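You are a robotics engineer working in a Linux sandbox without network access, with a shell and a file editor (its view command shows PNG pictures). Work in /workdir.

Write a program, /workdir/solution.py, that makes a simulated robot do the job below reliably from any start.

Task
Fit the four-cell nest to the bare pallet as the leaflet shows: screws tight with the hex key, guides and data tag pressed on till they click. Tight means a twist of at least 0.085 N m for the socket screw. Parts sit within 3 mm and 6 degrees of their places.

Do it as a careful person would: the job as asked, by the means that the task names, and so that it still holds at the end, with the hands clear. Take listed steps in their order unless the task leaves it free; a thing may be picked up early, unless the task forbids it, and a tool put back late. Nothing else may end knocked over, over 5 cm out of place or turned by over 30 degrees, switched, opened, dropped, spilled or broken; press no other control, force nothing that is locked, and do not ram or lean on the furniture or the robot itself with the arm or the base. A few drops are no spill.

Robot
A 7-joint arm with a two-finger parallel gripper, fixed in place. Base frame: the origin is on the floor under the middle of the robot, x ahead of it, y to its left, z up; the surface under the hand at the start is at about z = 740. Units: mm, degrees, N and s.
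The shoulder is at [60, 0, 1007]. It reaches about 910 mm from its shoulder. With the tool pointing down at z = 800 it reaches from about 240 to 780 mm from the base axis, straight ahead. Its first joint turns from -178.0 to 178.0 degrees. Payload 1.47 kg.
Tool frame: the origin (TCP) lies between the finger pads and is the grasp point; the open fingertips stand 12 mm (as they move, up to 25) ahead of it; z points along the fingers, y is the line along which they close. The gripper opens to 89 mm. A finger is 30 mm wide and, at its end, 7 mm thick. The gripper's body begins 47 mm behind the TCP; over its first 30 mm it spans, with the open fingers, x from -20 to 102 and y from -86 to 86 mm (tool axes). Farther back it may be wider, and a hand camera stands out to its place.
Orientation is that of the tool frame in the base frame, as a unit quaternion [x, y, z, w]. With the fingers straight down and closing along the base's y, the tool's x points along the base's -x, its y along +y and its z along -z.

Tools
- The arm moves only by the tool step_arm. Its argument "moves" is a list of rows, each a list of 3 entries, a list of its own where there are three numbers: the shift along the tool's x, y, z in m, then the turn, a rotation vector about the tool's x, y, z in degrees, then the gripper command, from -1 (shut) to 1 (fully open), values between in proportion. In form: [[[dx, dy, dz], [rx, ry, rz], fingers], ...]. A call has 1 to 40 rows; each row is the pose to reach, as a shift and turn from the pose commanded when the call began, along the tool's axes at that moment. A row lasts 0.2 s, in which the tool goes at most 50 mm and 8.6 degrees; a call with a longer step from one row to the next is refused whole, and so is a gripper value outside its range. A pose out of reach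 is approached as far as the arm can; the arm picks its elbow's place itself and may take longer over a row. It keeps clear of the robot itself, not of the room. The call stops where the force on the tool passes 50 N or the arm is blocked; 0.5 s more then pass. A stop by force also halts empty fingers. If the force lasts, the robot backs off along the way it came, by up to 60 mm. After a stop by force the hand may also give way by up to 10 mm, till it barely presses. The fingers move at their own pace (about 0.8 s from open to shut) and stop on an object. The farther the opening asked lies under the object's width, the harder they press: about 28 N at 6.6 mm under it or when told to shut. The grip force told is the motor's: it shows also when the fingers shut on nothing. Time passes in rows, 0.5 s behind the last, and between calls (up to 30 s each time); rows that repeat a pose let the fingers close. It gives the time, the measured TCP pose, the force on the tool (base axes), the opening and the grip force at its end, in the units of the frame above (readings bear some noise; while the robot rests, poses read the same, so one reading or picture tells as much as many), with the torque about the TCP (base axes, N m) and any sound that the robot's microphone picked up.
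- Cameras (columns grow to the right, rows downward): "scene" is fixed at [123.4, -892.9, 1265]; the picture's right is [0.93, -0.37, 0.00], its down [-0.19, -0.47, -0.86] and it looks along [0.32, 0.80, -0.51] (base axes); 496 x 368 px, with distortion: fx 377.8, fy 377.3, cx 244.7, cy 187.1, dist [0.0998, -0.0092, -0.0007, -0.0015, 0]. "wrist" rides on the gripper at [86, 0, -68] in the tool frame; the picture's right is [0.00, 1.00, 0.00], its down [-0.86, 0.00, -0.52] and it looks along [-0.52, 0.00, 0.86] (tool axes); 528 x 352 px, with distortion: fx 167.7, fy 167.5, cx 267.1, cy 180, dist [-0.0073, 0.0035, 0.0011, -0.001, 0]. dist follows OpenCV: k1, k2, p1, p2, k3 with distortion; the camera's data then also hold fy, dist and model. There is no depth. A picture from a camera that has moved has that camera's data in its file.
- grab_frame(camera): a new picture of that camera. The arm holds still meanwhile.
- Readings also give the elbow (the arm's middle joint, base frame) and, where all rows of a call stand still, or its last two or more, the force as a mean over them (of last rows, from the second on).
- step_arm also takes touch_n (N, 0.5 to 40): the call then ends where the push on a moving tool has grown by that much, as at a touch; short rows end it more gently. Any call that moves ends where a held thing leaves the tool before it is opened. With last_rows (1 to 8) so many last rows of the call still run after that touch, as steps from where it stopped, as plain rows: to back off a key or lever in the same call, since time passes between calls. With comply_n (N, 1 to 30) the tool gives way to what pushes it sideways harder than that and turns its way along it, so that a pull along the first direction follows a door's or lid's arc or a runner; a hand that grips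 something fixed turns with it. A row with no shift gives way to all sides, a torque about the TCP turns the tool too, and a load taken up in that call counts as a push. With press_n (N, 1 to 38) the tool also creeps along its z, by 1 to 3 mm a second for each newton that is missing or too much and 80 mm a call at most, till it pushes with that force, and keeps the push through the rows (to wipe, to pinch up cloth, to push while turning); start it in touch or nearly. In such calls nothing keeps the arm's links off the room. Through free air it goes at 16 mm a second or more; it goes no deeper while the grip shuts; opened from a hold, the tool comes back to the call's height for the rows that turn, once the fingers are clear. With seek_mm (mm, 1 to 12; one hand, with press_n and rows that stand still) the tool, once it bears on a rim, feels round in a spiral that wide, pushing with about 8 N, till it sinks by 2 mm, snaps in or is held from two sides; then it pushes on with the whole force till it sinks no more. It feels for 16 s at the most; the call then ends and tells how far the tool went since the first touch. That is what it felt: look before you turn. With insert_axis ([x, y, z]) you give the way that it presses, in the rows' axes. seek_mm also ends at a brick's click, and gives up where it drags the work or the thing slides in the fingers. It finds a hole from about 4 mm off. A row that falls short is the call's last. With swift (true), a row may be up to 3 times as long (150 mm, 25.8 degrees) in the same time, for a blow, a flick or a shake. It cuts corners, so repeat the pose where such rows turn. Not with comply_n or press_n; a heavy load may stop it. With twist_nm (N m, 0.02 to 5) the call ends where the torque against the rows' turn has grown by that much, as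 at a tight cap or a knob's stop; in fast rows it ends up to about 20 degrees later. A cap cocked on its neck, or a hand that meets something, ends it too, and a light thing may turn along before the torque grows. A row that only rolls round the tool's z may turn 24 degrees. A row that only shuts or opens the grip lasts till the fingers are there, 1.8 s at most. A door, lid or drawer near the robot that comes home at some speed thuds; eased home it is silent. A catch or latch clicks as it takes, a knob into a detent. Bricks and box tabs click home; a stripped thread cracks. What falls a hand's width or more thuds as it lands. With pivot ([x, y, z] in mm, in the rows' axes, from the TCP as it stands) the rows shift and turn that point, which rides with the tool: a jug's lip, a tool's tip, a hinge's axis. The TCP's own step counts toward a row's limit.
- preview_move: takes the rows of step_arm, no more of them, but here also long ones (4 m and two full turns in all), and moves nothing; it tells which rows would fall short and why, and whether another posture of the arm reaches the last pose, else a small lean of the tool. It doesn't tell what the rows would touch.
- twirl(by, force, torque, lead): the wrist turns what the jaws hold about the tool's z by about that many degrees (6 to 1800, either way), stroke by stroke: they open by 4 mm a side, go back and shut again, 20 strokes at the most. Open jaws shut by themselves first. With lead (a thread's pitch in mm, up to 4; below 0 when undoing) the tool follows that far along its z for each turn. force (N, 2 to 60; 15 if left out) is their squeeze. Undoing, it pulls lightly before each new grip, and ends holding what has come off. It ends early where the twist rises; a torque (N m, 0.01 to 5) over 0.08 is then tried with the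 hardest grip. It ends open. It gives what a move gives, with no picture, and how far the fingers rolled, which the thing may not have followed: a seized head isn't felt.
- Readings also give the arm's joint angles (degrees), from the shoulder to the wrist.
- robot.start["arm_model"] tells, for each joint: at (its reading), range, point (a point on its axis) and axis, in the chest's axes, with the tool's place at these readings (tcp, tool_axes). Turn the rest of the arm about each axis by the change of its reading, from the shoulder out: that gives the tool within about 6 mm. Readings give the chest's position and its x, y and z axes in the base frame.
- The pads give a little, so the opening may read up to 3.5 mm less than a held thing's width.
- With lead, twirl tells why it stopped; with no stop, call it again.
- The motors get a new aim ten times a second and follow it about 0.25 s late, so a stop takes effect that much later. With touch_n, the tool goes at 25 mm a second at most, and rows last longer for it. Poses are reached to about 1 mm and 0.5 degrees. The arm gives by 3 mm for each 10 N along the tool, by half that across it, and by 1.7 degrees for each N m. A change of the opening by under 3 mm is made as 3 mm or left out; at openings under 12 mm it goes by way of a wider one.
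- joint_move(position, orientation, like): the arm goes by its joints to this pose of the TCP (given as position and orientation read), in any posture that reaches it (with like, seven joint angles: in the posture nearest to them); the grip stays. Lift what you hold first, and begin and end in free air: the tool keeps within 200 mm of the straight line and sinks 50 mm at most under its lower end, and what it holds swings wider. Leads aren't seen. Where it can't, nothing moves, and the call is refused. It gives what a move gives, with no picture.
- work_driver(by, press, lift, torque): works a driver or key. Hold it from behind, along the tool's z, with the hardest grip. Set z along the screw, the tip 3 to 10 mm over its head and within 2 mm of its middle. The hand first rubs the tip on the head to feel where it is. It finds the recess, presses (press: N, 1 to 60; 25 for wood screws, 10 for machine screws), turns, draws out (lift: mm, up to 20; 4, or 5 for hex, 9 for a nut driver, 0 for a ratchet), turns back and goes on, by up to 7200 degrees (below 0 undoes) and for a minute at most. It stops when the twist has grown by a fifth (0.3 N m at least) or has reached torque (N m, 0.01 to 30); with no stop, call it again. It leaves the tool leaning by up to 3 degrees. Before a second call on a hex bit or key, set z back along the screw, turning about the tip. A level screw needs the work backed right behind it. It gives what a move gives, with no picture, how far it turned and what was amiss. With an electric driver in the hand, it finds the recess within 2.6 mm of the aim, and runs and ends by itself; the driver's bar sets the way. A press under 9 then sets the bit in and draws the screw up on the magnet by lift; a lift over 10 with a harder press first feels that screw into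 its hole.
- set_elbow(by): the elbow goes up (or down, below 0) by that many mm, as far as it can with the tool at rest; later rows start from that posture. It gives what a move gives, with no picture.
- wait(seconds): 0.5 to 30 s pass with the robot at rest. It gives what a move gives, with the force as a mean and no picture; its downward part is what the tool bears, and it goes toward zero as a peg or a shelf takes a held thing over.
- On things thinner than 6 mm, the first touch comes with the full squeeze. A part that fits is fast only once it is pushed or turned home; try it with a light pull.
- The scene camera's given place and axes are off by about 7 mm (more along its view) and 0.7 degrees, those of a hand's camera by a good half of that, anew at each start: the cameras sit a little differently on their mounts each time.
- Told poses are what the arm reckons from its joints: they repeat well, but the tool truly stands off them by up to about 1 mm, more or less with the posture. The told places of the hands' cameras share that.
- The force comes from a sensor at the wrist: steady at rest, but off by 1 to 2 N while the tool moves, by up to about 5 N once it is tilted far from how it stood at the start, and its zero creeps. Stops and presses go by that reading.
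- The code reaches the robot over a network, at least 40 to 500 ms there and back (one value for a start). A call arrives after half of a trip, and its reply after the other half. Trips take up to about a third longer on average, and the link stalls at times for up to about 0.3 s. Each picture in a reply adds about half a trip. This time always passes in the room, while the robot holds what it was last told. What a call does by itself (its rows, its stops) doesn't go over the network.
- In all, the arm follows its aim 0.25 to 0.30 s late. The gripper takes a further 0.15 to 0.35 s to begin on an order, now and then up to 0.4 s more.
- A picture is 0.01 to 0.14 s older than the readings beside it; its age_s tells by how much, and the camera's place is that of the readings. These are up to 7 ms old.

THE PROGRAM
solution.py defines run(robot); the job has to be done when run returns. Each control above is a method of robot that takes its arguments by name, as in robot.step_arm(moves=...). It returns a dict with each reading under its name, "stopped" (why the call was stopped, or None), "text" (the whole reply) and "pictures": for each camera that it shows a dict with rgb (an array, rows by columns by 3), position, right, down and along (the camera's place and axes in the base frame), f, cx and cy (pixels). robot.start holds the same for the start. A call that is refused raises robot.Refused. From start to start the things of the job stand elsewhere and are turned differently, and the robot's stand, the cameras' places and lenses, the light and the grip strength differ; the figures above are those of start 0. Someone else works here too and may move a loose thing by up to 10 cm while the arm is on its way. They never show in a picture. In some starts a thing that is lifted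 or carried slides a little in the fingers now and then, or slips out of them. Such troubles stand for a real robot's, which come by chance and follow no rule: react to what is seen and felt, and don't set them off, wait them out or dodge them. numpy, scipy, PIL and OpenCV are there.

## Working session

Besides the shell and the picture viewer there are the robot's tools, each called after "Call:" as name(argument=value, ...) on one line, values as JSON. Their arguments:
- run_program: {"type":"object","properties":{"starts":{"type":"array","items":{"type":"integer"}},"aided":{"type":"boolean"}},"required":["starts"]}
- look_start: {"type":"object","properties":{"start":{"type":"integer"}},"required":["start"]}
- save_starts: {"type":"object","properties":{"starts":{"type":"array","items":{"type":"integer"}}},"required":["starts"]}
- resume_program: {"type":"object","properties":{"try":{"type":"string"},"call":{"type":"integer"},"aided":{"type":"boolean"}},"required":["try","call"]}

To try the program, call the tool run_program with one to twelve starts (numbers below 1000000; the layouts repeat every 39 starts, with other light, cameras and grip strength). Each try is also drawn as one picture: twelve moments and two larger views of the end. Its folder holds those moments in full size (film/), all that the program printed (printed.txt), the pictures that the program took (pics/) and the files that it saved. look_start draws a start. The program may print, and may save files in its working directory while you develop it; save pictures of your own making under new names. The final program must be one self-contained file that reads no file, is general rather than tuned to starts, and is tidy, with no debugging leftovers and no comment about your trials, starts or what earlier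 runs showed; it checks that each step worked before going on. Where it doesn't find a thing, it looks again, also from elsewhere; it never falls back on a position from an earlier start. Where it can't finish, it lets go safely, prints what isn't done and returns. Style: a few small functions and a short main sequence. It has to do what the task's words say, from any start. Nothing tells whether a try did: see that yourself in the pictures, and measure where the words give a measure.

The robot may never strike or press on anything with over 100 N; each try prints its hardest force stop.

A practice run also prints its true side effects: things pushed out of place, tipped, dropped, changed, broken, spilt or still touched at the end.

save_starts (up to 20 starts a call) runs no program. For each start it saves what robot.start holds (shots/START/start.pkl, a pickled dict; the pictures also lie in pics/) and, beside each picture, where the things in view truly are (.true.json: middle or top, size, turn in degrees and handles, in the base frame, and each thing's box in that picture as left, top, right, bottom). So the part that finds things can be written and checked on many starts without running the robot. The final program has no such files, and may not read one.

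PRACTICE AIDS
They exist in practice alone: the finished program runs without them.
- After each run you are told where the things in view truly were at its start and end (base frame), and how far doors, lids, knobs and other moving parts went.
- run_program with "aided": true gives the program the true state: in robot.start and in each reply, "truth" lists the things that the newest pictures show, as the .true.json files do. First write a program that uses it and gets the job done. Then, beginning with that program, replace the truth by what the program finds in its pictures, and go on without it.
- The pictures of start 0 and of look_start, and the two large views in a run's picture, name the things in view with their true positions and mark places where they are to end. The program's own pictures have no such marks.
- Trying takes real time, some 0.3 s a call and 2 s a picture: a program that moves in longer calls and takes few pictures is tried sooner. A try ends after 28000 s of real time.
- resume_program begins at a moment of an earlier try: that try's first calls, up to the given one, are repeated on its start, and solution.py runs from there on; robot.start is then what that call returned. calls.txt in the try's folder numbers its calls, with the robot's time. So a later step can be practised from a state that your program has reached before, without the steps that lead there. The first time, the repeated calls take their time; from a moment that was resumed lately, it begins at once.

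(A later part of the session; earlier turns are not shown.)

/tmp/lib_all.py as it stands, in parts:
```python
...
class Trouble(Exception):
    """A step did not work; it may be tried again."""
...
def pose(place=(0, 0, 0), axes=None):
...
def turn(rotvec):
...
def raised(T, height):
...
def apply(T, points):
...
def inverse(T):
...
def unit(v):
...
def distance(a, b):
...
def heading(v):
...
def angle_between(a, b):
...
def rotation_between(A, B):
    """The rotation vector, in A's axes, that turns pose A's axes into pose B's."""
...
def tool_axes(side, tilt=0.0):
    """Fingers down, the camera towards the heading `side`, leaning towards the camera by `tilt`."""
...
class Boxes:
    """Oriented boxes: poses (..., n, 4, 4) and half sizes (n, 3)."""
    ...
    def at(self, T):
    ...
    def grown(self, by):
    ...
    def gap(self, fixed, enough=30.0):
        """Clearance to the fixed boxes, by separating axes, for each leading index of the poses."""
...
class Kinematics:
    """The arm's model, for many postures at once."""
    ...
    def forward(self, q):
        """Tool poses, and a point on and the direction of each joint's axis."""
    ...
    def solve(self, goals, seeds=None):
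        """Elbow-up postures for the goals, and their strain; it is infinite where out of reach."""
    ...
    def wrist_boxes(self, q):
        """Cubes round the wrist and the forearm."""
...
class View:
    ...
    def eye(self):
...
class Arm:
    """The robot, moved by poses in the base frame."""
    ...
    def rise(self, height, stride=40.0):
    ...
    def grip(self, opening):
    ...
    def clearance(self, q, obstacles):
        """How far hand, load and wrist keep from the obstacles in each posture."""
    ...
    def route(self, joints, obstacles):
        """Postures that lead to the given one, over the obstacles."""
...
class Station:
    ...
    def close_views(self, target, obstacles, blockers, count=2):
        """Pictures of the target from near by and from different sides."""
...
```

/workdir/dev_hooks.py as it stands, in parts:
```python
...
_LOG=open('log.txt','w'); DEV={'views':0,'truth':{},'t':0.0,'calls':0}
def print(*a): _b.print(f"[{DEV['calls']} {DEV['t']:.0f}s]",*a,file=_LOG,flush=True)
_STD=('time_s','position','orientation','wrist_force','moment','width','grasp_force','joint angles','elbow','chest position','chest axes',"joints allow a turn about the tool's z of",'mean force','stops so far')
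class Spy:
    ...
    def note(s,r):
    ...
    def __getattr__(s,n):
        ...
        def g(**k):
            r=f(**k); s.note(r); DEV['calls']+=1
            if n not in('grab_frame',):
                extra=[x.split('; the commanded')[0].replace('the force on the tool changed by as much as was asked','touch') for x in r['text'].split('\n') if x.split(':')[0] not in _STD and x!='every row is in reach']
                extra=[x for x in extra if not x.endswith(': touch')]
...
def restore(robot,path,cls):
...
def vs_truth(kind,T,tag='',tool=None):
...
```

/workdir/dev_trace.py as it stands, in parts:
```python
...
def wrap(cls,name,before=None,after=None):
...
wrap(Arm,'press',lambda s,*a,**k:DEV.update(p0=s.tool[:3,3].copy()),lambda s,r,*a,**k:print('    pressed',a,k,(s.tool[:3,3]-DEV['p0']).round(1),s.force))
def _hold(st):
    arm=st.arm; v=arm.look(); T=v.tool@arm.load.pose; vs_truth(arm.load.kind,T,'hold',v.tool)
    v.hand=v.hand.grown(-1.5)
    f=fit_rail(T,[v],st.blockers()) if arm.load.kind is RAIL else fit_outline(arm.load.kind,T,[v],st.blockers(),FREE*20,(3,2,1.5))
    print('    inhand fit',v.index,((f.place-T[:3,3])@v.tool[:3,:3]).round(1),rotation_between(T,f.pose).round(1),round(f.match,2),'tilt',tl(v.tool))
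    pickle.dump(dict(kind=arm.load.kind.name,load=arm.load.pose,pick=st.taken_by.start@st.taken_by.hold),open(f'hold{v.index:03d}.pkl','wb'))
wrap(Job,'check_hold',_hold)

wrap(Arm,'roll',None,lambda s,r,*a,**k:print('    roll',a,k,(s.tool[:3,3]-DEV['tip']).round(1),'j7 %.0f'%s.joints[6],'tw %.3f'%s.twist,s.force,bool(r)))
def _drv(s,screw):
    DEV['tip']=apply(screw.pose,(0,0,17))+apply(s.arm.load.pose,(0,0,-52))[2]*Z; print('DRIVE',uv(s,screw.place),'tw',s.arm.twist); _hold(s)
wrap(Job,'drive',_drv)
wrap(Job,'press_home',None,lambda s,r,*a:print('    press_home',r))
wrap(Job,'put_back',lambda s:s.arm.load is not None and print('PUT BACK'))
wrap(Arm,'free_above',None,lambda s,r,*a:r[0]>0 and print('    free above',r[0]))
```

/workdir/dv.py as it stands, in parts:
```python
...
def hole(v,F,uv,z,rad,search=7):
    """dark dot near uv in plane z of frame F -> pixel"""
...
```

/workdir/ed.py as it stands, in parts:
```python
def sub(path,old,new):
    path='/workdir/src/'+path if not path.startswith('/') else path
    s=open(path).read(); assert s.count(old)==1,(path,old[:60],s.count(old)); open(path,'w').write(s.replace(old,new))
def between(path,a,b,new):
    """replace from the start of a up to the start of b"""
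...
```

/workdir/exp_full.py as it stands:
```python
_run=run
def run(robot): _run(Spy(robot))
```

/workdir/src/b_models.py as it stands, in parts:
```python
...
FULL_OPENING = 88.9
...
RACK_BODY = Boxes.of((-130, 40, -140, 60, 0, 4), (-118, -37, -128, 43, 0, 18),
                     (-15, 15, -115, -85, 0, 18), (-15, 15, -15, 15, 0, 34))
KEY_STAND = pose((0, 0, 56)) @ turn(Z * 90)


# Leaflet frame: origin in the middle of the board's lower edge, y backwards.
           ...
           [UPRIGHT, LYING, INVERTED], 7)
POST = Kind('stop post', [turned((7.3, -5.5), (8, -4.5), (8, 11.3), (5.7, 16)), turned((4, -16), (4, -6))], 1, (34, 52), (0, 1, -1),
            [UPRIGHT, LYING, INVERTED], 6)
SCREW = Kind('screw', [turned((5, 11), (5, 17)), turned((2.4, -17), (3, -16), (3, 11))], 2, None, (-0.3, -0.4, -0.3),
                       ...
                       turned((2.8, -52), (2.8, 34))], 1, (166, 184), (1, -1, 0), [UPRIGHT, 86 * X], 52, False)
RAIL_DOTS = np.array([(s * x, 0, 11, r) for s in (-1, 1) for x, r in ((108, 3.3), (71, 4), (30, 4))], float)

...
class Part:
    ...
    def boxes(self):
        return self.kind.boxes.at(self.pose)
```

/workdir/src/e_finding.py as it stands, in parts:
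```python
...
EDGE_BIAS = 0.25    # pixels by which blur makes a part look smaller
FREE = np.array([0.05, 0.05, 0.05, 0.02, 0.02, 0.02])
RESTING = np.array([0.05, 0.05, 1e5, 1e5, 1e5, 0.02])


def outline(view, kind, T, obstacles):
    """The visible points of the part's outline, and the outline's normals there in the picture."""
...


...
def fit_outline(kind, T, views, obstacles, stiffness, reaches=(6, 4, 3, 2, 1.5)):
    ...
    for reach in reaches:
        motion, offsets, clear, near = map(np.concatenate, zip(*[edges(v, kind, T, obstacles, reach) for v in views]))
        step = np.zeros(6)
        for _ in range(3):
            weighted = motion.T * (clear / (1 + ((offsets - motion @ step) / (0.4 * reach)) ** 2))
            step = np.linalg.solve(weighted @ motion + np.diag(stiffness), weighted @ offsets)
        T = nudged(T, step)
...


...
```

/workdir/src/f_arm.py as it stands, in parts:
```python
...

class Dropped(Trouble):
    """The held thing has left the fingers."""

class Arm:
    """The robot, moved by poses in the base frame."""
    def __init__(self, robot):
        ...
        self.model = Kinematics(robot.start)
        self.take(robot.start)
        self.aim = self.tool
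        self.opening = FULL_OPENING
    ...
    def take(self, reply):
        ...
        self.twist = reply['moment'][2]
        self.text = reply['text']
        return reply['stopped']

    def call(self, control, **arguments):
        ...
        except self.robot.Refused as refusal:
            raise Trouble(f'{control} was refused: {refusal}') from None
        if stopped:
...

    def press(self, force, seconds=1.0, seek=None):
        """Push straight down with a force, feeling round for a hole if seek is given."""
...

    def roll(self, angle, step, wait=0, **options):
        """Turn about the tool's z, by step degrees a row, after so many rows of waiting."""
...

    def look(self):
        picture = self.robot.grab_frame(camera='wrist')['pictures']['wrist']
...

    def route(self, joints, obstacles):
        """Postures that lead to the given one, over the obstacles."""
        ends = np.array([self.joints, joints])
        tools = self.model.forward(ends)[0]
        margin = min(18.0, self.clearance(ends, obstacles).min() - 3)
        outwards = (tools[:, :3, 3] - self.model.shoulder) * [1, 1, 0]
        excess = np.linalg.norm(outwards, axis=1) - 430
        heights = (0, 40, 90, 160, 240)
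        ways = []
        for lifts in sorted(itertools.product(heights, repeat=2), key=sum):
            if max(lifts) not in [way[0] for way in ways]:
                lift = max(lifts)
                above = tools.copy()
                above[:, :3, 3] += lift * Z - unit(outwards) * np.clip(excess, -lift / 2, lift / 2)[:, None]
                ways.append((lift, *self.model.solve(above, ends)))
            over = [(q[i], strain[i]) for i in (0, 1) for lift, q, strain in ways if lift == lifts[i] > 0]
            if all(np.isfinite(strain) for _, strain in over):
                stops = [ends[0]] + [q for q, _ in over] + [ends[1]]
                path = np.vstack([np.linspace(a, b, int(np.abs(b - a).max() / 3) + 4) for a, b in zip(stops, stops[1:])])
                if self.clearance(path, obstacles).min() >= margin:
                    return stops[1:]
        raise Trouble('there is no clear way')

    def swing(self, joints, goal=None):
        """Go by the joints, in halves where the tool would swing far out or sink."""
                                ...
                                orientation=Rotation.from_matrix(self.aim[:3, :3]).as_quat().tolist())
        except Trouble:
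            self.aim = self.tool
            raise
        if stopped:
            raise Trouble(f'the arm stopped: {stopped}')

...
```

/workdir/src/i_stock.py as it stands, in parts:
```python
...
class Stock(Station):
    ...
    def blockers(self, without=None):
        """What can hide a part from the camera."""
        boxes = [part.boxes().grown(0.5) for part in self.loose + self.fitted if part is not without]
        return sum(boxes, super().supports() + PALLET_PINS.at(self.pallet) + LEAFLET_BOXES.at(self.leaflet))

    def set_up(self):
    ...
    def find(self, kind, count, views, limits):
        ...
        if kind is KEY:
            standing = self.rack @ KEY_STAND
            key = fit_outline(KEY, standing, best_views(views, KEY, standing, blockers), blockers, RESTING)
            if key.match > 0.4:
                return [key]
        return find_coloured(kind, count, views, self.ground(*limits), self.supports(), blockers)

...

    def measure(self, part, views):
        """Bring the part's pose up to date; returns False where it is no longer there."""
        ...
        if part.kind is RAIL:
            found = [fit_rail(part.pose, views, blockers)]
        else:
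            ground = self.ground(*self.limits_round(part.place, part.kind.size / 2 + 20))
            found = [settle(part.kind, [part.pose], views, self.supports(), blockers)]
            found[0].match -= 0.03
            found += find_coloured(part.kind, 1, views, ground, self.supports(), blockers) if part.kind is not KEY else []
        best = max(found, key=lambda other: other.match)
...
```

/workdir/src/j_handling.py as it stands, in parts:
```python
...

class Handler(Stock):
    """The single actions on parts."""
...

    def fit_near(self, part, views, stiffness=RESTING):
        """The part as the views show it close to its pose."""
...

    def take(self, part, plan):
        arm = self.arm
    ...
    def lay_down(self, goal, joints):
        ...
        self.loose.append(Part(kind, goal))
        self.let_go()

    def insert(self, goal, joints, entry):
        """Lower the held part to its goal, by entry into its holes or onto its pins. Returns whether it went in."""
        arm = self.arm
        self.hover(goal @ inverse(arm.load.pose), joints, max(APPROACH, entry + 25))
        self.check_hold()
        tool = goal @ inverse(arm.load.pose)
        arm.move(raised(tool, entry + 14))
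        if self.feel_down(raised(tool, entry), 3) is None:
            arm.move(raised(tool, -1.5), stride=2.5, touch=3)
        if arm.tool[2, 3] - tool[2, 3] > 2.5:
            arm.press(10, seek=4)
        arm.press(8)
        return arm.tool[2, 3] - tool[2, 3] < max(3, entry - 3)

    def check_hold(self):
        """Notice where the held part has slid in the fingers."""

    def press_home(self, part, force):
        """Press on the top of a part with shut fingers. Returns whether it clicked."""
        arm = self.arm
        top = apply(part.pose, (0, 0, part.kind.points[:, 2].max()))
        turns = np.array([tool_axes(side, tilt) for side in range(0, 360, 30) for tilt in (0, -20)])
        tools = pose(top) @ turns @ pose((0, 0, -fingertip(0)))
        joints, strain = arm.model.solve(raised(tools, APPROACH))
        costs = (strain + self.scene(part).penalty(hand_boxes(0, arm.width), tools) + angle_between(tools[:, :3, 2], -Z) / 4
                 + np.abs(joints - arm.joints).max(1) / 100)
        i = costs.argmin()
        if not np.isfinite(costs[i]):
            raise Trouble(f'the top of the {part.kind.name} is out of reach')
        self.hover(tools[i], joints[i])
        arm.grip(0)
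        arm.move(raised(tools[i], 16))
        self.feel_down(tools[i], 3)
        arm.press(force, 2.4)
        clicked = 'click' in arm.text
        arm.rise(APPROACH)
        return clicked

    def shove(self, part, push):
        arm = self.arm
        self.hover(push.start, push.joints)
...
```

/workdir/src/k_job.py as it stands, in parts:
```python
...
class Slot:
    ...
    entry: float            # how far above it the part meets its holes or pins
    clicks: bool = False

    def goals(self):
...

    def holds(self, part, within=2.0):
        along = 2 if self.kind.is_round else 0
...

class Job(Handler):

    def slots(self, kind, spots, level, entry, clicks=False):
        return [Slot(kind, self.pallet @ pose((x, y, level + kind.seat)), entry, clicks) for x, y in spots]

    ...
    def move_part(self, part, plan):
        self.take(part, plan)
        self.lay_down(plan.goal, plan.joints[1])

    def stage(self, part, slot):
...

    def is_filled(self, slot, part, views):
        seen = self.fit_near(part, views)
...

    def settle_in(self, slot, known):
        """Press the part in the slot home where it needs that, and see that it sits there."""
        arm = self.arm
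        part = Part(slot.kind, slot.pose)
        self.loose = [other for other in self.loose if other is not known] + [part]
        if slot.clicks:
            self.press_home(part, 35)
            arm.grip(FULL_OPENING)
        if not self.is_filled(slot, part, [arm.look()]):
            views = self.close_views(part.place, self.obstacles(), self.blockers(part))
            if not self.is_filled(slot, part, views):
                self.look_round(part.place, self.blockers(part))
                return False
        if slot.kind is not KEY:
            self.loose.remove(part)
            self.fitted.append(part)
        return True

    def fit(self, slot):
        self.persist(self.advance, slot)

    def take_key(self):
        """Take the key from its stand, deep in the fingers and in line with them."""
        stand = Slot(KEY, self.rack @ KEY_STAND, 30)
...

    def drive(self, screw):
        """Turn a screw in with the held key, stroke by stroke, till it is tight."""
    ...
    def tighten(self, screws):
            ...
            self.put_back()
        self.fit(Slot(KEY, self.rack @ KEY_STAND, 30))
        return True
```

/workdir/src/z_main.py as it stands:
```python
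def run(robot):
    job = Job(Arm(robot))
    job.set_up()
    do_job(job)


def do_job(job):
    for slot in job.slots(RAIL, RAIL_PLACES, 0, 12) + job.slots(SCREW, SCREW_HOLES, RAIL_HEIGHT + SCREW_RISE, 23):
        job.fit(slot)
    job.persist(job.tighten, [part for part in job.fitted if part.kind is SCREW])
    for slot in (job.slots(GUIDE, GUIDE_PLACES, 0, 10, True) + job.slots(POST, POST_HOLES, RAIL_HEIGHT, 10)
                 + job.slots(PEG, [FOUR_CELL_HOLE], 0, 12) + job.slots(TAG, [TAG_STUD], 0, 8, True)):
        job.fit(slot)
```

```bash
cd /workdir && grep -h -A1 "work_driver" runs/01[2-9]_start0/log.txt runs/02[01]_start0/log.txt | cut -c1-420 | head -30; grep -h "work_driver" -B1 runs/01[2-9]_start0/calls.txt | head -20; sed -n '/DRIVE/,/PUT BACK/p' runs/023_start4/log.txt | grep -m3 "inhand"; grep -m1 -A3 "PUT BACK" runs/023_start4/log.txt | cut -c1-200; grep "DONE screw" runs/023_start4/log.txt | head -1; grep -m3 "roll" runs/023_start4/calls.txt
```

```text
[145 334s]      work_driver {'by': 3000, 'torque': 0.12} [444.1, -201.4, 912.8] F [-0.1, 0.0, -0.8] w 18.1 ['turned: 351.0']
[145 334s] [-2.63  1.4  -1.24] [ -0.12   0.12 -17.38] [-19.3  -3.   -8.3 129.7  -0.6  53.4 135.4]
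[148 385s]      work_driver {'by': 3000, 'torque': 0.12} [446.1, -201.8, 909.8] F [-0.1, -0.1, -0.7] w 18.1 ['turned: 181.0']
[148 385s] [-0.63  1.   -4.24] [ -0.34   0.23 -12.97] [-15.3  -2.2 -12.3 129.2  -0.4  53.3 139.7]
[151 438s]      work_driver {'by': 3000, 'torque': 0.12} [444.4, -201.6, 910.6] F [0.0, -0.4, -0.8] w 18.1 ['turned: 262.0']
[151 438s] [-2.33  1.2  -3.44] [ -0.57   0.23 -10.67] [-12.7  -2.5 -15.  129.4  -0.4  53.6 141.9]
--
[147 340s]      work_driver {'by': 3000, 'torque': 0.12} [445.2, -201.6, 912.8] F [-0.4, 0.1, -1.1] w 18.1 ['turned: 564.0']
[147 340s] time_s: 339.8
--
[151 404s]      work_driver {'by': 3000, 'torque': 0.12} [444.2, -201.2, 916.4] F [-0.2, 0.4, -1.1] w 18.1 ['turned: 382.0']
[151 404s] time_s: 404.5
144 278.4 s grab_frame
145 334.5 s work_driver
--
147 336.5 s step_arm
148 385.4 s work_driver
--
150 387.4 s step_arm
151 437.7 s work_driver
--
146 284.4 s grab_frame
147 339.8 s work_driver
--
150 346.1 s grab_frame
151 404.5 s work_driver
[240 417s]     inhand fit 54 [-0.1  0.3  0.8] [ 0.6 -0.9  0.6] 0.8 tilt 0
[284 594s] PUT BACK
[286 597s]     hold hex key true-est [1.53 1.85 0.35] tilt 3 0.2 yaw 45.0 45.0 ('in tool', array([ 2.4, -0.2, -0.4]))
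[286 597s]     inhand fit 55 [ 0.6 -0.   0.2] [ 0.8 -3.   0.6] 0.75 tilt 0
[289 600s]     felt 5.1
[115 213s]     DONE screw true-est [ 0.04  0.28 -0.34] tilt 0 0.0 yaw -114.0 -45.0 
```

```bash
cd /workdir && cat > t8.py <<'E'
from vw import *
ims=[]
for run,i in (('023_start4',54),('023_start4',55),('023_start2',63),('023_start2',65)):
    v=load_view(f'runs/{run}/view{i:03d}.pkl')
    im=v.rgb[0:230,187:347]; ims.append(cv2.resize(im,None,fx=2,fy=2,interpolation=cv2.INTER_CUBIC))
sheet(ims,4)
E
python3 t8.py
```

```text
(no output)
```

View /workdir/v/a.png

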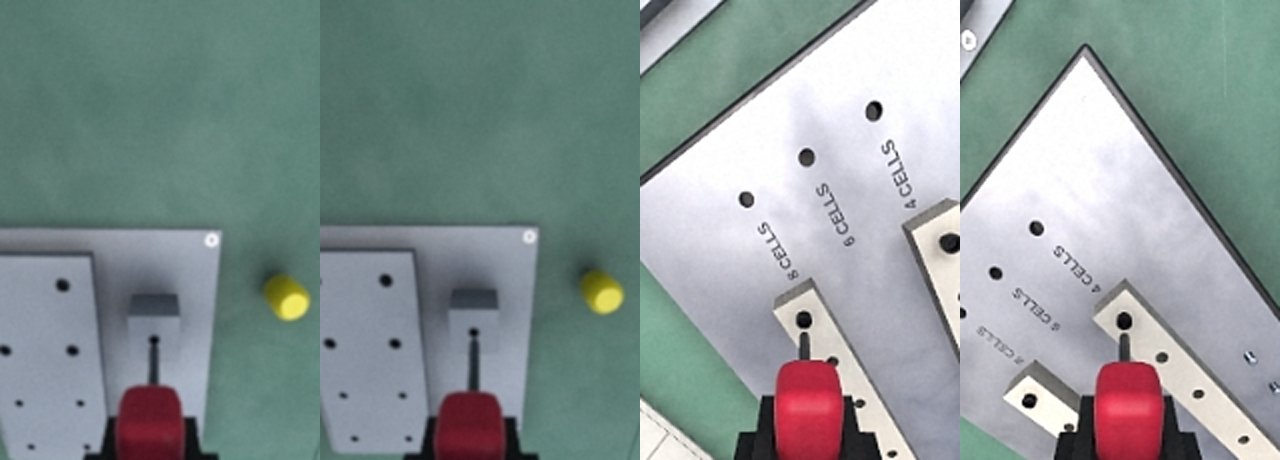

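```bash
cd /workdir && cat > off.py <<'E'
# offline job from a saved state
from vw import *
KINDS={k.name:k for k in COUNTS}
def offline(run,state,view=None):
    S=pickle.load(open(f'runs/{run}/{state}.pkl','rb'))
    arm=Arm.__new__(Arm); arm.model=Kinematics(S['start']); arm.mount=S['mount']; arm.correction=S['correction']; arm.load=None; arm.opening=arm.width=S['opening']
    if view is not None:
        d=pickle.load(open(f'runs/{run}/view{view:03d}.pkl','rb')); arm.joints=d['joints']; arm.tool=arm.aim=d['read_tool']; arm.width=d['opening']
    st=Job(arm); st.pallet,st.rack,st.leaflet=S['pallet'],S['rack'],S['leaflet']
    st.loose=[Part(KINDS[n],T,m) for n,T,m in S['loose']]; st.fitted=[Part(KINDS[n],T,m) for n,T,m in S['fitted']]
    return st
def uv(st,p): return apply(inverse(st.pallet),p).round()
def tl(T): return round(np.degrees(np.arctan2(-T[2,0],-T[2,2])))
def view(run,i): return load_view(f'runs/{run}/view{i:03d}.pkl')
E
ls runs/023_start3/*.pkl | tail -22 | xargs -n1 basename | tr '\n' ' '
cat > t8.py <<'E'
from off import *
st=offline('023_start3','state77',23); arm=st.arm
print(arm.joints,uv(st,arm.tool[:3,3]),tl(arm.tool))
ob=st.obstacles()
def travel(goal,obst,q):
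    print('goal',uv(st,goal[:3,3]),tl(goal),q,'clear',arm.clearance(np.array([arm.joints,q]),ob))
    path=np.linspace(arm.joints,q,12); print('   direct',arm.clearance(path,ob).round(), 'wrist',arm.model.wrist_boxes(path).gap(ob).round())
    try: print(len(arm.route(q,ob)))
    except Trouble as t: raise
arm.travel=travel; arm.look=lambda:None
for p in st.loose:
    if p.kind is SCREW:
        print(uv(st,p.place))
        try: st.close_views(p.place,ob,st.blockers(p),1)
        except Trouble as t: print(t)
E
python3 t8.py
```

```text
view013.pkl view014.pkl view015.pkl view016.pkl view017.pkl view018.pkl view019.pkl view020.pkl view021.pkl view022.pkl view023.pkl view024.pkl view025.pkl view026.pkl view027.pkl view028.pkl view029.pkl view030.pkl view031.pkl view032.pkl view033.pkl view034.pkl [-41.5  49.9  -2.7  71.7   2.5  58.5  15.7] [461.  53.  26.] 0
[ 219. -194.  -26.]
goal [ 269. -179.   41.] 0 [ -46.2    -2.88   -0.    149.76   -0.     33.11 -146.18] clear [22.55 20.47]
   direct [ 23.   1. -12. -15.  -4.  16.  23.  30.  30.  30.  30.  20.] wrist [30. 30. 30. 30. 30. 30. 30. 30. 30. 30. 30. 20.]
another viewpoint is needed: there is no clear way
goal [ 273. -191.   41.] 0 [ -48.11   -3.68   -0.    150.67   -0.     33.   -128.09] clear [22.55 21.76]
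   direct [ 23.   2. -11. -12.  -3.  22.  30.  30.  30.  30.  30.  22.] wrist [30. 30. 30. 30. 30. 30. 30. 30. 30. 30. 30. 22.]
another viewpoint is needed: there is no clear way
goal [ 183. -173.   75.] 0 [-34.65 -18.46  -0.   157.94  -0.    40.52  85.37] clear [22.55 30.  ]
   direct [ 23.  11.  -5. -24.  -2.  23.  30.  30.  30.  30.  30.  30.] wrist [30. 30. 30. 30. 30. 30. 30. 30. 30. 30. 30. 30.]
another viewpoint is needed: there is no clear way
there is no viewpoint
[462.  97. -26.]
goal [426.  76.  75.] 0 [-39.71  44.79  -0.    72.18  -0.    63.02  20.31] clear [22.55 18.42]
   direct [23. 23. 21. 20. 18. 17. 20. 21. 19. 17. 17. 18.] wrist [30. 30. 30. 30. 30. 30. 30. 30. 30. 30. 30. 30.]
1Traceback (most recent call last):
  File "/workdir/t8.py", line 14, in <module>
    try: st.close_views(p.place,ob,st.blockers(p),1)
         ~~~~~~~~~~~~~~^^^^^^^^^^^^^^^^^^^^^^^^^^^^^
  File "/tmp/lib_all.py", line 966, in close_views
    cost = cost + np.maximum(0, 55 - angle_between(ways, unit(views[-1].eye - target))) / 8
                                                              ^^^^^^^^^^^^^
AttributeError: 'NoneType' object has no attribute 'eye'
```

```bash
cd /workdir && for s in 2 4 5; do awk '/FIT hex/{exit} {print}' runs/023_start$s/log.txt | sed -n '/FIT screw/,$p' | grep -A6 "hold screw" | grep -v "^--\|DONE\|step_arm\|===\|free above\|pressed (8\|take\|SHOVE" | cut -c1-150 | sed 's/array//; s/yaw.*in tool/tool/' | head -24; echo; done
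```

```text
[94 183s]     hold screw true-est [-1.23 -0.76  0.5 ] tilt 1 0.2 tool', ([1. , 0.7, 1. ]))
[94 183s]     inhand fit 26 [0.2 0.3 0.6] [ 1.2 -1.1 -0.1] 0.84 tilt -67
[97 189s]     felt -1.7
[98 194s]     pressed (10,) {'seek': 4} [-1.8  3.2 -9.4] [-1.2  0.5  1.4]
[102 200s]     near 27 [-0.5  0.5  0. ] m0.86
[143 288s]     hold screw true-est [-0.34  0.05 -1.02] tilt 1 0.1 tool', ([ 0.7, -0.3,  0.8]))
[143 288s]     inhand fit 35 [-0.7  0.5  1.4] [ 0.8 -0.8 -0. ] 0.86 tilt 37
[146 293s]     felt None
[151 300s]     near 36 [-0.4 -0.2 -0. ] m0.83
[202 406s]     hold screw true-est [-0.21 -0.39  0.92] tilt 1 0.2 tool', ([-0.7,  0.1, -0.7]))
[202 406s]     inhand fit 44 [-1.2  0.4 -0.7] [1.3 0.4 0. ] 0.84 tilt 22
[205 411s]     felt None
[210 419s]     near 45 [-0.1  0.2 -0. ] m0.87
[253 508s]     hold screw true-est [-0.86 -0.32 -1.51] tilt 1 0.3 tool', ([-1.5, -0.8,  0.5]))
[253 508s]     inhand fit 54 [-0.1  0.3 -0. ] [ 0.4 -1.1 -0. ] 0.73 tilt -52
[256 513s]     felt None
[261 520s]     near 55 [-0.1  0.1  0. ] m0.87

[107 202s]     hold screw true-est [-0.45  1.03 -0.44] tilt 1 0.1 tool', ([-0.8,  0.5,  0.8]))
[107 202s]     inhand fit 28 [-2.5  0.3  1.5] [ 1.2 -0.4  0.1] 0.79 tilt 22
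[110 206s]     felt None
[115 213s]     near 29 [-0.2  0.4 -0. ] m0.75
[132 241s]     hold screw true-est [-1.02  0.1  -0.85] tilt 2 0.1 tool', ([-1.2, -0.1, -0.6]))
[132 241s]     inhand fit 33 [-1.2 -0.1  1.5] [ 1.9 -2.6  0. ] 0.83 tilt -68
[135 245s]     felt None
[140 251s]     near 34 [ 1.   0.6 -0. ] m0.80
[179 318s]     hold screw true-est [-0.45  0.68  0.24] tilt 1 0.2 tool', ([-0.8, -0.2,  0.2]))
[179 318s]     inhand fit 41 [-2.5  0.4  1.5] [ 0.3 -0.8  0.2] 0.8 tilt 30
[182 322s]     felt None
[187 329s]     near 42 [-0.8  0.8 -0. ] m0.79
[214 382s]     hold screw true-est [ 0.28 -0.45 -0.84] tilt 2 0.2 tool', ([-0.9,  0.4, -0. ]))
[214 382s]     inhand fit 48 [-0.9  0.2  1.3] [ 0.5 -0.6 -0.2] 0.82 tilt -67
[217 386s]     felt None
[222 393s]     near 49 [ 0.   0.7 -0. ] m0.79

[89 167s]     hold screw true-est [-1.2   0.3   0.45] tilt 1 0.2 tool', ([-0.2, -1.1, -0.7]))
[89 167s]     inhand fit 26 [-0.8  0.3  0.3] [ 0.1 -0.1  0. ] 0.65 tilt -38
[92 171s]     felt None
[97 178s]     near 27 [ 0.4 -0.  -0. ] m0.80
[143 275s]     hold screw true-est [ 0.2   0.26 -1.03] tilt 1 0.1 tool', ([ 0.8, -0.3,  0.7]))
[143 275s]     inhand fit 35 [-1.3  0.8  1.7] [ 1.3  1.4 -0. ] 0.75 tilt 53
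[146 279s]     felt None
[151 286s]     near 36 [-4.   3.6 -0. ] m0.86
[157 296s]     near 37 [ 0.3 -0.   0. ] m0.81
[191 357s]     hold screw true-est [-0.5   0.64 -0.74] tilt 3 0.1 tool', ([0.1, 0.3, 1. ]))
[191 357s]     inhand fit 44 [-1.9  0.   1.9] [-0.5  2.  -0. ] 0.71 tilt 52
[194 362s]     felt -0.3
[195 379s]     pressed (10,) {'seek': 4} [ 4.3 -1.3 -3.1] [ 0.1 -0.8  7.7]
[199 384s]     near 45 [-4.5  6.2  0. ] m0.17
[239 451s]     hold screw true-est [-0.93  1.16 -0.43] tilt 2 0.2 tool', ([-0.7,  1.2, -0.6]))
[239 451s]     inhand fit 56 [-1.2  0.6  1.5] [-0.7 -1.5  0.1] 0.8 tilt -67
[242 456s]     felt None
[247 462s]     near 57 [-0.3 -0.3 -0. ] m0.78
[267 492s]     hold screw true-est [-0.5   0.07 -0.86] tilt 1 0.1 tool', ([0.4, 0.1, 0.9]))
[267 492s]     inhand fit 61 [-0.3  0.8  0.1] [ 2.   1.5 -0. ] 0.7 tilt 53
[270 496s]     felt -0.5
[271 514s]     pressed (10,) {'seek': 4} [-4.4 -4.  -8.5] [ 5.1 -2.   7.6]
[275 519s]     near 62 [-15.5   4.2   0. ] m0.33
```

```bash
cd /workdir && python3 - <<'E'
from ed import *
# --- models
sub('b_models.py',"(-15, 15, -15, 15, 0, 34))","(-15, 15, -15, 15, 0, 40))")
sub('b_models.py',"KEY_STAND = pose((0, 0, 56)) @ turn(Z * 90)\n","KEY_STAND = pose((0, 0, 56)) @ turn(Z * 90)\nSTAND_DEPTH = 36.0\n")
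sub('b_models.py',"""POST = Kind('stop post', [turned((7.3, -5.5), (8, -4.5), (8, 11.3), (5.7, 16)), turned((4, -16), (4, -6))], 1, (34, 52), (0, 1, -1),
            [UPRIGHT, LYING, INVERTED], 6)""","""POST = Kind('stop post', [turned((7.3, -5.5), (8, -4.5), (8, 11.3), (5.7, 16)), turned((4, -16), (4, -6))], 1, (34, 52), (0, 1, -1),
            [UPRIGHT, LYING, INVERTED], 4)""")
sub('b_models.py',"RAIL_DOTS = np","KEY_SHAFT = Kind('shaft', KEY.solids[1:], 1, None, SCREW.mix, [], 52)\nKEY_TIP = (0, 0, -52)\nRAIL_DOTS = np")
# --- finding
sub('e_finding.py',"""FREE = np.array([0.05, 0.05, 0.05, 0.02, 0.02, 0.02])
RESTING = np.array([0.05, 0.05, 1e5, 1e5, 1e5, 0.02])
""","""FREE = np.diag([0.05, 0.05, 0.05, 0.02, 0.02, 0.02])
RESTING = np.diag([0.05, 0.05, 1e5, 1e5, 1e5, 0.02])


def hinged(T, point):
    \"\"\"The stiffness of a part that can only turn about one of its points.\"\"\"
    shift = np.hstack([np.eye(3), np.radians(np.cross(np.eye(3), T[:3, :3] @ point)).T])
    return FREE + 1e4 * shift.T @ shift
""")
sub('e_finding.py',"""        motion, offsets, clear, near = map(np.concatenate, zip(*[edges(v, kind, T, obstacles, reach) for v in views]))
""","""        found = [edges(view, kind, T, obstacles, reach) for view in views]
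        if kind is KEY:
            handle = Boxes(KEY.boxes.poses[:1], KEY.boxes.halves[:1]).at(T)
            found += [edges(view, KEY_SHAFT, T, obstacles + handle, reach) for view in views]
        motion, offsets, clear, near = map(np.concatenate, zip(*found))
""")
sub('e_finding.py',"weighted @ motion + np.diag(stiffness)","weighted @ motion + stiffness")
# --- route
between('f_arm.py',"    def route(self, joints, obstacles):","    def swing(",'''    def route(self, joints, obstacles):
        """Postures that lead to the given one, round the obstacles."""
        ends = np.array([self.joints, joints])
        margin = min(16.0, self.clearance(ends, obstacles).min() - 3)

        def is_clear(a, b):
            return self.clearance(np.linspace(a, b, int(np.abs(b - a).max() / 3) + 4), obstacles).min() >= margin

        if is_clear(*ends):
            return [joints]
        detours = []
        for end, tool in zip(ends, self.model.forward(ends)[0]):
            q, strain = self.model.solve([pose(shift) @ tool for shift in DETOURS], end)
            detours.append([(0, end)] + [(np.linalg.norm(shift) + 40 * cost, stop) for shift, stop, cost
                                         in zip(DETOURS, q, strain) if np.isfinite(cost) and is_clear(end, stop)])
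        for (first, a), (second, b) in sorted(itertools.product(*detours), key=lambda way: way[0][0] + way[1][0])[:300]:
            if is_clear(a, b):
                return [a] * (first > 0).real + [b] * (second > 0).real + [joints]
        raise Trouble('there is no clear way')

'''.replace("[a] * (first > 0).real + [b] * (second > 0).real + [joints]","[stop for length, stop in ((first, a), (second, b)) if length] + [joints]"))
sub('f_arm.py',"class Dropped(Trouble):","""DETOURS = [apply(turn(Z * side), (aside, 0, up)) for up in (50, 110, 180, 260)
           for aside, side in [(0, 0)] + [(up * 0.7, side) for side in range(0, 360, 60)]]


class Dropped(Trouble):""")
sub('f_arm.py',"""        except Trouble:
            self.aim = self.tool
            raise
        if stopped:
""","""        except Refused:
            self.aim = self.tool
            if np.abs(joints - self.joints).max() < 20:
                raise
            self.swing((self.joints + joints) / 2)
            return self.swing(joints, goal)
        if stopped:
""")
sub('f_arm.py',"raise Trouble(f'{control} was refused: {refusal}') from None","raise Refused(f'{control} was refused: {refusal}') from None")
sub('f_arm.py',"class Arm:","""class Refused(Trouble):
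    \"\"\"The robot would not make a move.\"\"\"


class Arm:""")
sub('f_arm.py',"""        self.text = reply['text']
""","""        self.clicks += any(line.startswith('heard') and ('snap' in line or 'click' in line) for line in reply['text'].split('\\n'))
""")
sub('f_arm.py',"""        self.take(robot.start)
""","""        self.clicks = 0
        self.take(robot.start)
""")
between('f_arm.py',"    def roll(self, angle","    def look(self)",'''    def rub(self, tools, force, **options):
        """Go through the tool poses, one a row, while pushing straight down with a force."""
        stopped = self.call('step_arm', moves=[self.row(tool) for tool in tools], press_n=force,
                            insert_axis=(-Z @ self.aim[:3, :3]).tolist(), **options)
        self.aim = self.tool
        return stopped

''')
between('f_arm.py',"    def press(self, force","    def rub(",'''    def press(self, force, seconds=1.0, **options):
        self.rub([self.aim] * round(seconds * 5), force, **options)

''')
# --- stock
sub('i_stock.py',"""            standing = self.rack @ KEY_STAND
            key = fit_outline(KEY, standing, best_views(views, KEY, standing, blockers), blockers, RESTING)
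            if key.match > 0.4:
                return [key]
""","""            key = self.measure_standing(Part(KEY, self.rack @ KEY_STAND), views)
            if key.match > 0.45:
                return [key]
""")
sub('i_stock.py',"""    def measure(self, part, views):""",'''    def fit_near(self, part, views):
        """The part as the views show it close to its pose. The key can lean and spin in a hole."""
        blockers = self.blockers(part)
        if part.kind is RAIL:
            return fit_rail(part.pose, views, blockers)
        if part.is_standing_key():
            return fit_outline(KEY, part.pose, views, blockers, hinged(part.pose, (0, 0, -34)))
        return fit_outline(part.kind, part.pose, views, blockers, RESTING, (4, 3, 2, 1.5))

    def measure_standing(self, key, views):
        views = best_views(views, KEY, key.pose, self.blockers(key))
        fits = [self.fit_near(Part(KEY, key.pose @ turn(Z * spin)), views) for spin in (0, 25, -25, 50, -50, 75, -75)]
        return max(fits, key=lambda part: part.match)

    def measure(self, part, views):''')
sub('i_stock.py',"""            found = [fit_rail(part.pose, views, blockers)]
        else:
""","""            found = [self.fit_near(part, views)]
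        elif part.is_standing_key():
            found = [self.measure_standing(part, views)]
        else:
""")
sub('i_stock.py',"""self.supports(), blockers) if part.kind is not KEY else []""","""self.supports(), blockers)""")
sub('i_stock.py',"""        boxes = [part.boxes().grown(0.5) for part in self.loose + self.fitted if part is not without]
""","""        boxes = [part.boxes().grown(0.5) for part in self.loose + self.fitted
                 if part is not without and not (without and without.kind is part.kind is KEY)]
""")
sub('b_models.py',"""        return self.kind.boxes.at(self.pose)
""","""        return self.kind.boxes.at(self.pose)

    def is_standing_key(self):
        return self.kind is KEY and self.pose[2, 2] > 0.95
""")
between('j_handling.py',"    def fit_near(self, part","    def take(","")
E
grep -n "seek\|arm.text\|\.roll(" src/*.py | cut -c1-140
cat > t8.py <<'E'
from off import *
from ov import overlay
ims=[]
for run,state,idx in (('023_start2','state261',[(56,57),(67,),(68,69),(70,71),(76,),(77,78),(85,),(86,87),(90,91),(99,)]),('023_start5','state280',[(65,66),(74,75),(83,84),(92,93)])):
    st=offline(run,state)
    for I in idx:
        V=[view(run,i) for i in I]; t0=time.time()
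        k=st.measure_standing(Part(KEY,st.rack@KEY_STAND),V)
        t=[t for t in V[-1].truth if 'key' in t['name']]
        print(I,round(k.match,2),k.place.round(1),'tilt %.1f'%angle_between(k.pose[:3,2],Z),'yaw %.1f'%heading(k.pose[:3,0]),[(x['centre'],x['yaw'],x['tilt']) for x in t],round(time.time()-t0,1))
st=offline('023_start3','state77',23); arm=st.arm; t0=time.time()
print(len(arm.route(np.array([-46.2,-2.88,0,149.76,0,33.11,-146.18]),st.obstacles())),time.time()-t0)
E
python3 t8.py
```

```text
src/e_finding.py:22:        after = np.roll(order, -1)
src/j_handling.py:85:            arm.press(10, seek=4)
src/j_handling.py:109:        clicked = 'click' in arm.text
src/k_job.py:210:            stopped = arm.roll(STROKE, 24, wait, press_n=6, twist_nm=TIGHT)
src/k_job.py:212:                arm.roll(10, 3, press_n=6)
src/k_job.py:214:                    arm.roll(-8, 8)
(56, 57) 0.84 [ 523.2 -385.5  796.8] tilt 0.5 yaw 0.3 [([522.0, -385.0, 796.0], 0.0, 0)] 0.1
(67,) 0.87 [ 521.4 -384.5  796.8] tilt 3.6 yaw -0.1 [([521.0, -384.0, 796.0], 0.0, 3)] 0.1
(68, 69) 0.86 [ 521.3 -384.5  796.8] tilt 3.8 yaw 0.3 [([521.0, -384.0, 796.0], 0.0, 3)] 0.1
(70, 71) 0.88 [ 521.3 -384.3  796.8] tilt 3.9 yaw 0.2 [([521.0, -384.0, 796.0], 0.0, 3)] 0.1
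(76,) 0.85 [ 521.6 -384.5  796.8] tilt 3.2 yaw 0.0 [([521.0, -384.0, 796.0], 0.0, 3)] 0.1
(77, 78) 0.86 [ 521.4 -384.5  796.8] tilt 3.6 yaw 0.3 [([521.0, -384.0, 796.0], 0.0, 3)] 0.1
(85,) 0.87 [ 524.4 -385.7  796.8] tilt 2.1 yaw -0.1 [([524.0, -385.0, 796.0], 0.0, 2)] 0.1
(86, 87) 0.87 [ 524.5 -385.4  796.8] tilt 2.0 yaw 0.1 [([524.0, -385.0, 796.0], 0.0, 2)] 0.1
(90, 91) 0.86 [ 524.4 -385.4  796.8] tilt 1.9 yaw -0.0 [([524.0, -385.0, 796.0], 0.0, 2)] 0.1
(99,) 0.87 [ 523.  -386.4  796.8] tilt 1.4 yaw -0.2 [([522.0, -386.0, 796.0], 0.0, 2)] 0.1
(65, 66) 0.75 [ 472.7 -335.4  796.2] tilt 0.4 yaw 0.3 [([472.0, -335.0, 796.0], 0.0, 0)] 0.1
(74, 75) 0.35 [ 472.2 -335.5  796.2] tilt 0.9 yaw 3.8 [([472.0, -322.0, 792.0], 1.0, 26)] 0.1
(83, 84) 0.7 [ 472.4 -336.1  796.2] tilt 1.9 yaw 0.8 [([472.0, -336.0, 796.0], 0.0, 2)] 0.1
(92, 93) 0.8 [ 473.6 -336.   796.2] tilt 2.3 yaw -0.1 [([473.0, -336.0, 796.0], 0.0, 2)] 0.1
2 0.3047761917114258
```

```bash
cd /workdir && python3 - <<'E'
from ed import *
between('e_finding.py',"FREE = np.diag","def outline(",'''

def yielding(shifts=(), turns=(), lever=0 * Z):
    """The stiffness of a part that can shift along some axes and turn about others, lever away from its middle."""
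    motions = np.array([4 * np.r_[axis, 0, 0, 0] for axis in shifts]
                       + [7 * np.r_[np.radians(np.cross(lever, axis)), axis] for axis in turns])
    return inverse(motions.T @ motions + 1e-5 * np.eye(6))


FREE = yielding((X, Y, Z), (X, Y, Z))
RESTING = yielding((X, Y), (Z,))


''')
sub('i_stock.py',"""        boxes = [part.boxes().grown(0.5) for part in self.loose + self.fitted
                 if part is not without and not (without and without.kind is part.kind is KEY)]
""","""        boxes = [part.boxes().grown(0.5) for part in self.loose + self.fitted if part is not without]
""")
between('i_stock.py',"    def fit_near(self, part","    def measure(self",'''    def fit_near(self, part, views):
        """The part as the views show it close to its pose. The key can lean and spin in a hole."""
        blockers = self.blockers(part)
        views = best_views(views, part.kind, part.pose, blockers)
        if part.kind is RAIL:
            return fit_rail(part.pose, views, blockers)
        if part.is_standing_key():
            in_hole = yielding(turns=(X, Y, Z), lever=-34 * part.pose[:3, 2])
            fits = [fit_outline(KEY, part.pose @ turn(Z * spin), views, blockers, in_hole) for spin in range(-75, 76, 25)]
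            return max(fits, key=lambda key: key.match - np.linalg.norm(rotation_between(key.pose, part.pose)) / 200)
        return fit_outline(part.kind, part.pose, views, blockers, RESTING, (4, 3, 2, 1.5))

''')
sub('i_stock.py',"self.measure_standing(Part(KEY","self.fit_near(Part(KEY")
sub('i_stock.py',"""        if part.kind is RAIL:
            found = [self.fit_near(part, views)]
        elif part.is_standing_key():
            found = [self.measure_standing(part, views)]
""","""        if part.kind is RAIL or part.is_standing_key():
            found = [self.fit_near(part, views)]
""")
between('j_handling.py',"    def insert(self, goal","    def shove(self",'''    def insert(self, goal, joints, entry):
        """Lower the held part to its goal, by entry into its holes or onto its pins. Returns whether it went in."""
        arm = self.arm
        self.hover(goal @ inverse(arm.load.pose), joints, max(APPROACH, entry + 25))
        self.check_hold()
        tool = goal @ inverse(arm.load.pose)
        arm.move(raised(tool, entry + 14))
        if self.feel_down(raised(tool, entry), 4) is not None and not self.find_way_in():
            return False
        left = arm.tool[2, 3] - tool[2, 3]
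        if left > 1:
            arm.move(raised(arm.aim, -left - 1 - arm.aim[2, 3] + arm.tool[2, 3]), stride=2.5, touch=3)
        if arm.load.kind is not SCREW:
            arm.press(8)
        return arm.tool[2, 3] - tool[2, 3] < max(3.5, entry - 5)

    def find_way_in(self):
        """With the held part on a rim, feel for the way in. A part that would turn in the fingers is not dragged."""
        arm = self.arm
        rim = arm.tool
        across = unit(np.cross(rim[:3, 1], Z))
        for i, (x, y) in enumerate(PECKS if arm.load.kind in (SCREW, KEY) else PECKS[:1]):
            if i:
                there = pose(x * across + y * rim[:3, 1]) @ rim
                arm.move(raised(arm.aim, 3), raised(there, 3), stride=3)
                if self.feel_down(there, 4) is None:
                    return True
            arm.press(5, 0.6)
            if arm.tool[2, 3] < rim[2, 3] - 2.5:
                return True
        if arm.load.kind not in (SCREW, KEY):
            arm.press(10, seek_mm=4)
        return arm.tool[2, 3] < rim[2, 3] - 2.5

    def check_hold(self):
        """Notice where the held part has slid or turned in the fingers."""
        arm = self.arm
        if arm.load.kind is KEY:
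            view = arm.look()
            view.hand = view.hand.grown(-1.5)
            T, (_, y, z, _) = view.tool @ arm.load.pose, view.tool[:3].T
            in_pads = yielding([z], [y], apply(view.tool, 12 * Z) - T[:3, 3])
            fits = [fit_outline(KEY, pose(slide * z) @ T, [view], self.blockers(), in_pads) for slide in (0, 6, 12)]
            seen = max(fits, key=lambda part: part.match)
            if seen.match > 0.5:
                arm.load.pose = inverse(view.tool) @ seen.pose

    def press_home(self, part, force):
        """Press on the top of a part with shut fingers."""
        arm = self.arm
        top = apply(part.pose, (0, 0, part.kind.points[:, 2].max()))
        turns = np.array([tool_axes(side, tilt) for side in range(0, 360, 30) for tilt in (0, -20)])
        tools = pose(top) @ turns @ pose((0, 0, -fingertip(0)))
        joints, strain = arm.model.solve(raised(tools, APPROACH))
        costs = (strain + self.scene(part).penalty(hand_boxes(0, arm.width), tools) + angle_between(tools[:, :3, 2], -Z) / 4
                 + np.abs(joints - arm.joints).max(1) / 100)
        i = costs.argmin()
        if not np.isfinite(costs[i]):
            raise Trouble(f'the top of the {part.kind.name} is out of reach')
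        self.hover(tools[i], joints[i])
        arm.grip(0)
        arm.move(raised(tools[i], 16))
        self.feel_down(tools[i], 3)
        arm.press(force, 2.4)
        arm.rise(APPROACH)
        arm.grip(FULL_OPENING)

''')
sub('j_handling.py',"class Handler(Stock):","""PECKS = [(0, 0), (1.3, 0), (-1.3, 0), (0, 1.2), (0, -1.2), (1.5, 1.3), (-1.5, -1.3), (1.5, -1.3), (-1.5, 1.3),
         (2.6, 0), (-2.6, 0), (0, 2.4), (0, -2.4), (3.9, 0), (-3.9, 0)]


class Handler(Stock):""")
sub('j_handling.py',"arm.move(raised(arm.aim, -left - 1 - arm.aim[2, 3] + arm.tool[2, 3]), stride=2.5, touch=3)","arm.move(raised(arm.aim, tool[2, 3] - 1 - arm.aim[2, 3]), stride=2.5, touch=3)")
sub('j_handling.py',"""        left = arm.tool[2, 3] - tool[2, 3]
        if left > 1:
""","""        if arm.tool[2, 3] > tool[2, 3] + 1:
""")
between('k_job.py',"    def holds(self, part","class Job(",'''    def holds(self, part):
        """Whether the part sits in the slot; the key may lean and spin a little."""
        foot = (0, 0, self.kind.points[:, 2].min())
        lean, spin = (angle_between(part.pose[:3, i], self.pose[:3, i]) for i in (2, 0))
        spin = 0 if self.kind.is_round else min(spin, 180 - spin) / (3 if self.kind is KEY else 1)
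        return (part.kind is self.kind and part.match > 0.45 and max(lean, spin) < 5.5
                and distance(apply(part.pose, foot), apply(self.pose, foot)) < 2.2)


''')
sub('k_job.py',"""    clicks: bool = False
""","""    needs_click: bool = False
""")
sub('k_job.py',"entry, clicks=False):","entry, needs_click=False):")
sub('k_job.py',"level + kind.seat)), entry, clicks)","level + kind.seat)), entry, needs_click)")
sub('k_job.py',"""        self.take(part, plan)
        if not self.insert(""","""        self.take(part, plan)
        clicks = self.arm.clicks
        if not self.insert(""")
sub('k_job.py',"""        self.let_go()
        return self.settle_in(slot, None)
""","""        slot.needs_click &= self.arm.clicks == clicks
        self.let_go()
        return self.settle_in(slot, None)
""")
between('k_job.py',"    def is_filled(self","    def fit(self, slot)",'''    def settle_in(self, slot, known):
        """See that the part sits in the slot, and press it home where it has to click."""
        arm = self.arm
        part = Part(slot.kind, slot.pose)
        self.loose = [other for other in self.loose if other is not known] + [part]
        if slot.needs_click:
            clicks = arm.clicks
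            self.press_home(part, 35)
            slot.needs_click = arm.clicks == clicks
        seen = self.fit_near(part, [arm.look()])
        if not slot.holds(seen):
            seen = self.fit_near(part, self.close_views(part.place, self.obstacles(), self.blockers(part)))
        if not slot.holds(seen):
            self.look_round(part.place, self.blockers(part))
            return False
        if slot.kind is KEY:
            part.pose = seen.pose
        elif not slot.needs_click:
            self.loose.remove(part)
            self.fitted.append(part)
        return not slot.needs_click

''')
between('k_job.py',"    def take_key(self)","    def drive(self",'''    def key_stand(self):
        return Slot(KEY, self.rack @ KEY_STAND, STAND_DEPTH)

    def take_key(self):
        """Take the key from its stand, deep in the fingers and in line with them."""
        stand = self.key_stand()
        if not any(stand.holds(part) for part in self.loose):
            self.fit(stand)
        key = self.inspect(next(part for part in self.loose if part.kind is KEY))
        if not stand.holds(key):
            raise Trouble('the key is not in its stand')
        holds = np.array([pose((0, 0, 21 + fingertip(18))) @ tool_axes(side) for side in (0, 180)])
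        joints, strain = self.arm.model.solve(raised(key.pose @ holds, APPROACH))
        i = np.argmin(strain + self.scene(key).penalty(hand_boxes(18, 33), key.pose @ holds))
        self.take(key, Plan(0, 18, 33, key.pose, stand.pose, holds[i], (joints[i], joints[i]), True))
        self.taken_by.start = stand.pose

''')
sub('k_job.py',"self.fit(Slot(KEY, self.rack @ KEY_STAND, 30))","self.fit(self.key_stand())")
sub('z_main.py',"POST_HOLES, RAIL_HEIGHT, 10)","POST_HOLES, RAIL_HEIGHT, 12)")
# dev
sub('/workdir/dev_hooks.py',"            r=f(**k); s.note(r); DEV['calls']+=1\n","""            r=f(**k); s.note(r); DEV['calls']+=1
            if DEV['t']>DEV.get('limit',1900) or DEV.get('tries',0)>DEV.get('maxtries',10): print('WATCHDOG'); raise Watchdog
""")
sub('/workdir/dev_hooks.py',"def print(*a): _b.print(","class Watchdog(BaseException): pass\ndef print(*a): DEV['tries']=DEV.get('tries',0)+(a[0]=='trying again:'); _b.print(")
open('/workdir/exp_full.py','w').write('''_run=run
def run(robot):
    try: _run(Spy(robot))
    except Watchdog: pass
''')
s=open('/workdir/dev_trace.py').read()
s=s[:s.index("def _hold(st):")]+'''def _hold(st):
    arm=st.arm; DEV['load0']=arm.load.pose.copy()
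    if arm.load.kind is KEY: return
    v=arm.look(); T=v.tool@arm.load.pose; vs_truth(arm.load.kind,T,'hold',v.tool)
    v.hand=v.hand.grown(-1.5)
    f=fit_rail(T,[v],st.blockers()) if arm.load.kind is RAIL else fit_outline(arm.load.kind,T,[v],st.blockers(),FREE*20,(3,2,1.5))
    print('    inhand fit',v.index,((f.place-T[:3,3])@v.tool[:3,:3]).round(1),rotation_between(T,f.pose).round(1),round(f.match,2),'tilt',tl(v.tool))
    pickle.dump(dict(kind=arm.load.kind.name,load=arm.load.pose,pick=st.taken_by.start@st.taken_by.hold),open(f'hold{v.index:03d}.pkl','wb'))
def _held(st,r):
    arm=st.arm
    if arm.load.kind is KEY: print('    key tip in tool',apply(arm.load.pose,KEY_TIP).round(1)); vs_truth(KEY,arm.tool@arm.load.pose,'hold',arm.tool)
wrap(Job,'check_hold',_hold,_held)
wrap(Job,'find_way_in',None,lambda s,r:print('    way in',r))
wrap(Job,'put_back',lambda s:s.arm.load is not None and print('PUT BACK'))
'''
open('/workdir/dev_trace.py','w').write(s)
open('/workdir/exp_cap.py','w').write('''
def run(robot):
    robot=Spy(robot); DEV['limit']=1500
    job=restore(robot,'/workdir/runs/023_start4/state230.pkl',Job); arm=job.arm
    job.take_key()
    screw=[p for p in job.fitted if p.kind is SCREW][0]
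    head=apply(screw.pose,(0,0,17))
    def tool_at(tip,yaw): return pose(tip)@turn(Z*yaw)@pose((0,0,52))@inverse(arm.load.pose)
    (joints,),_=arm.model.solve(tool_at(head+20*Z,0)); yaw=joints[6]+160; joints[6]=-160
    job.hover(tool_at(head,yaw),joints,22); job.check_hold()
    tip=lambda:(apply(arm.tool@arm.load.pose,KEY_TIP)-head).round(1)
    print('free',tip(),arm.force,arm.joints)
    for press in (3,):
      for y in (0,-0.7,0.7,-1.4,1.4):
        for x in (-1.4,-0.7,0,0.7,1.4):
            c=head+[x,y,3]
            arm.move(tool_at(c,yaw)); a=tip()
            arm.rub([tool_at(c,yaw-s) for s in np.r_[0,0,0,np.linspace(8,80,10)]],press)
            print('cmd',x,y,'hover',a,'end',tip(),arm.force)
            arm.rise(8,stride=5)
    job.check_hold()
    for press in (3,):
      for side in range(0,360,60):
        c=head+apply(turn(Z*side),(1.5,0,3))
        arm.move(tool_at(c,yaw)) if side==0 else arm.swing(joints,tool_at(c,yaw))
        k=np.r_[0,0,0,np.linspace(0,1,38)[1:]]
        arm.rub([tool_at(c+apply(turn(Z*1300*np.sqrt(s)),(2.2*np.sqrt(s),0,0)),yaw-307*s) for s in k],press)
        print('spiral',side,'end',tip(),arm.force,arm.joints[6])
        arm.rise(9,stride=5)
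      job.check_hold()
''')
E
./build.sh dev_trace.py exp_cap.py
```

```text
1949 solution.py
```

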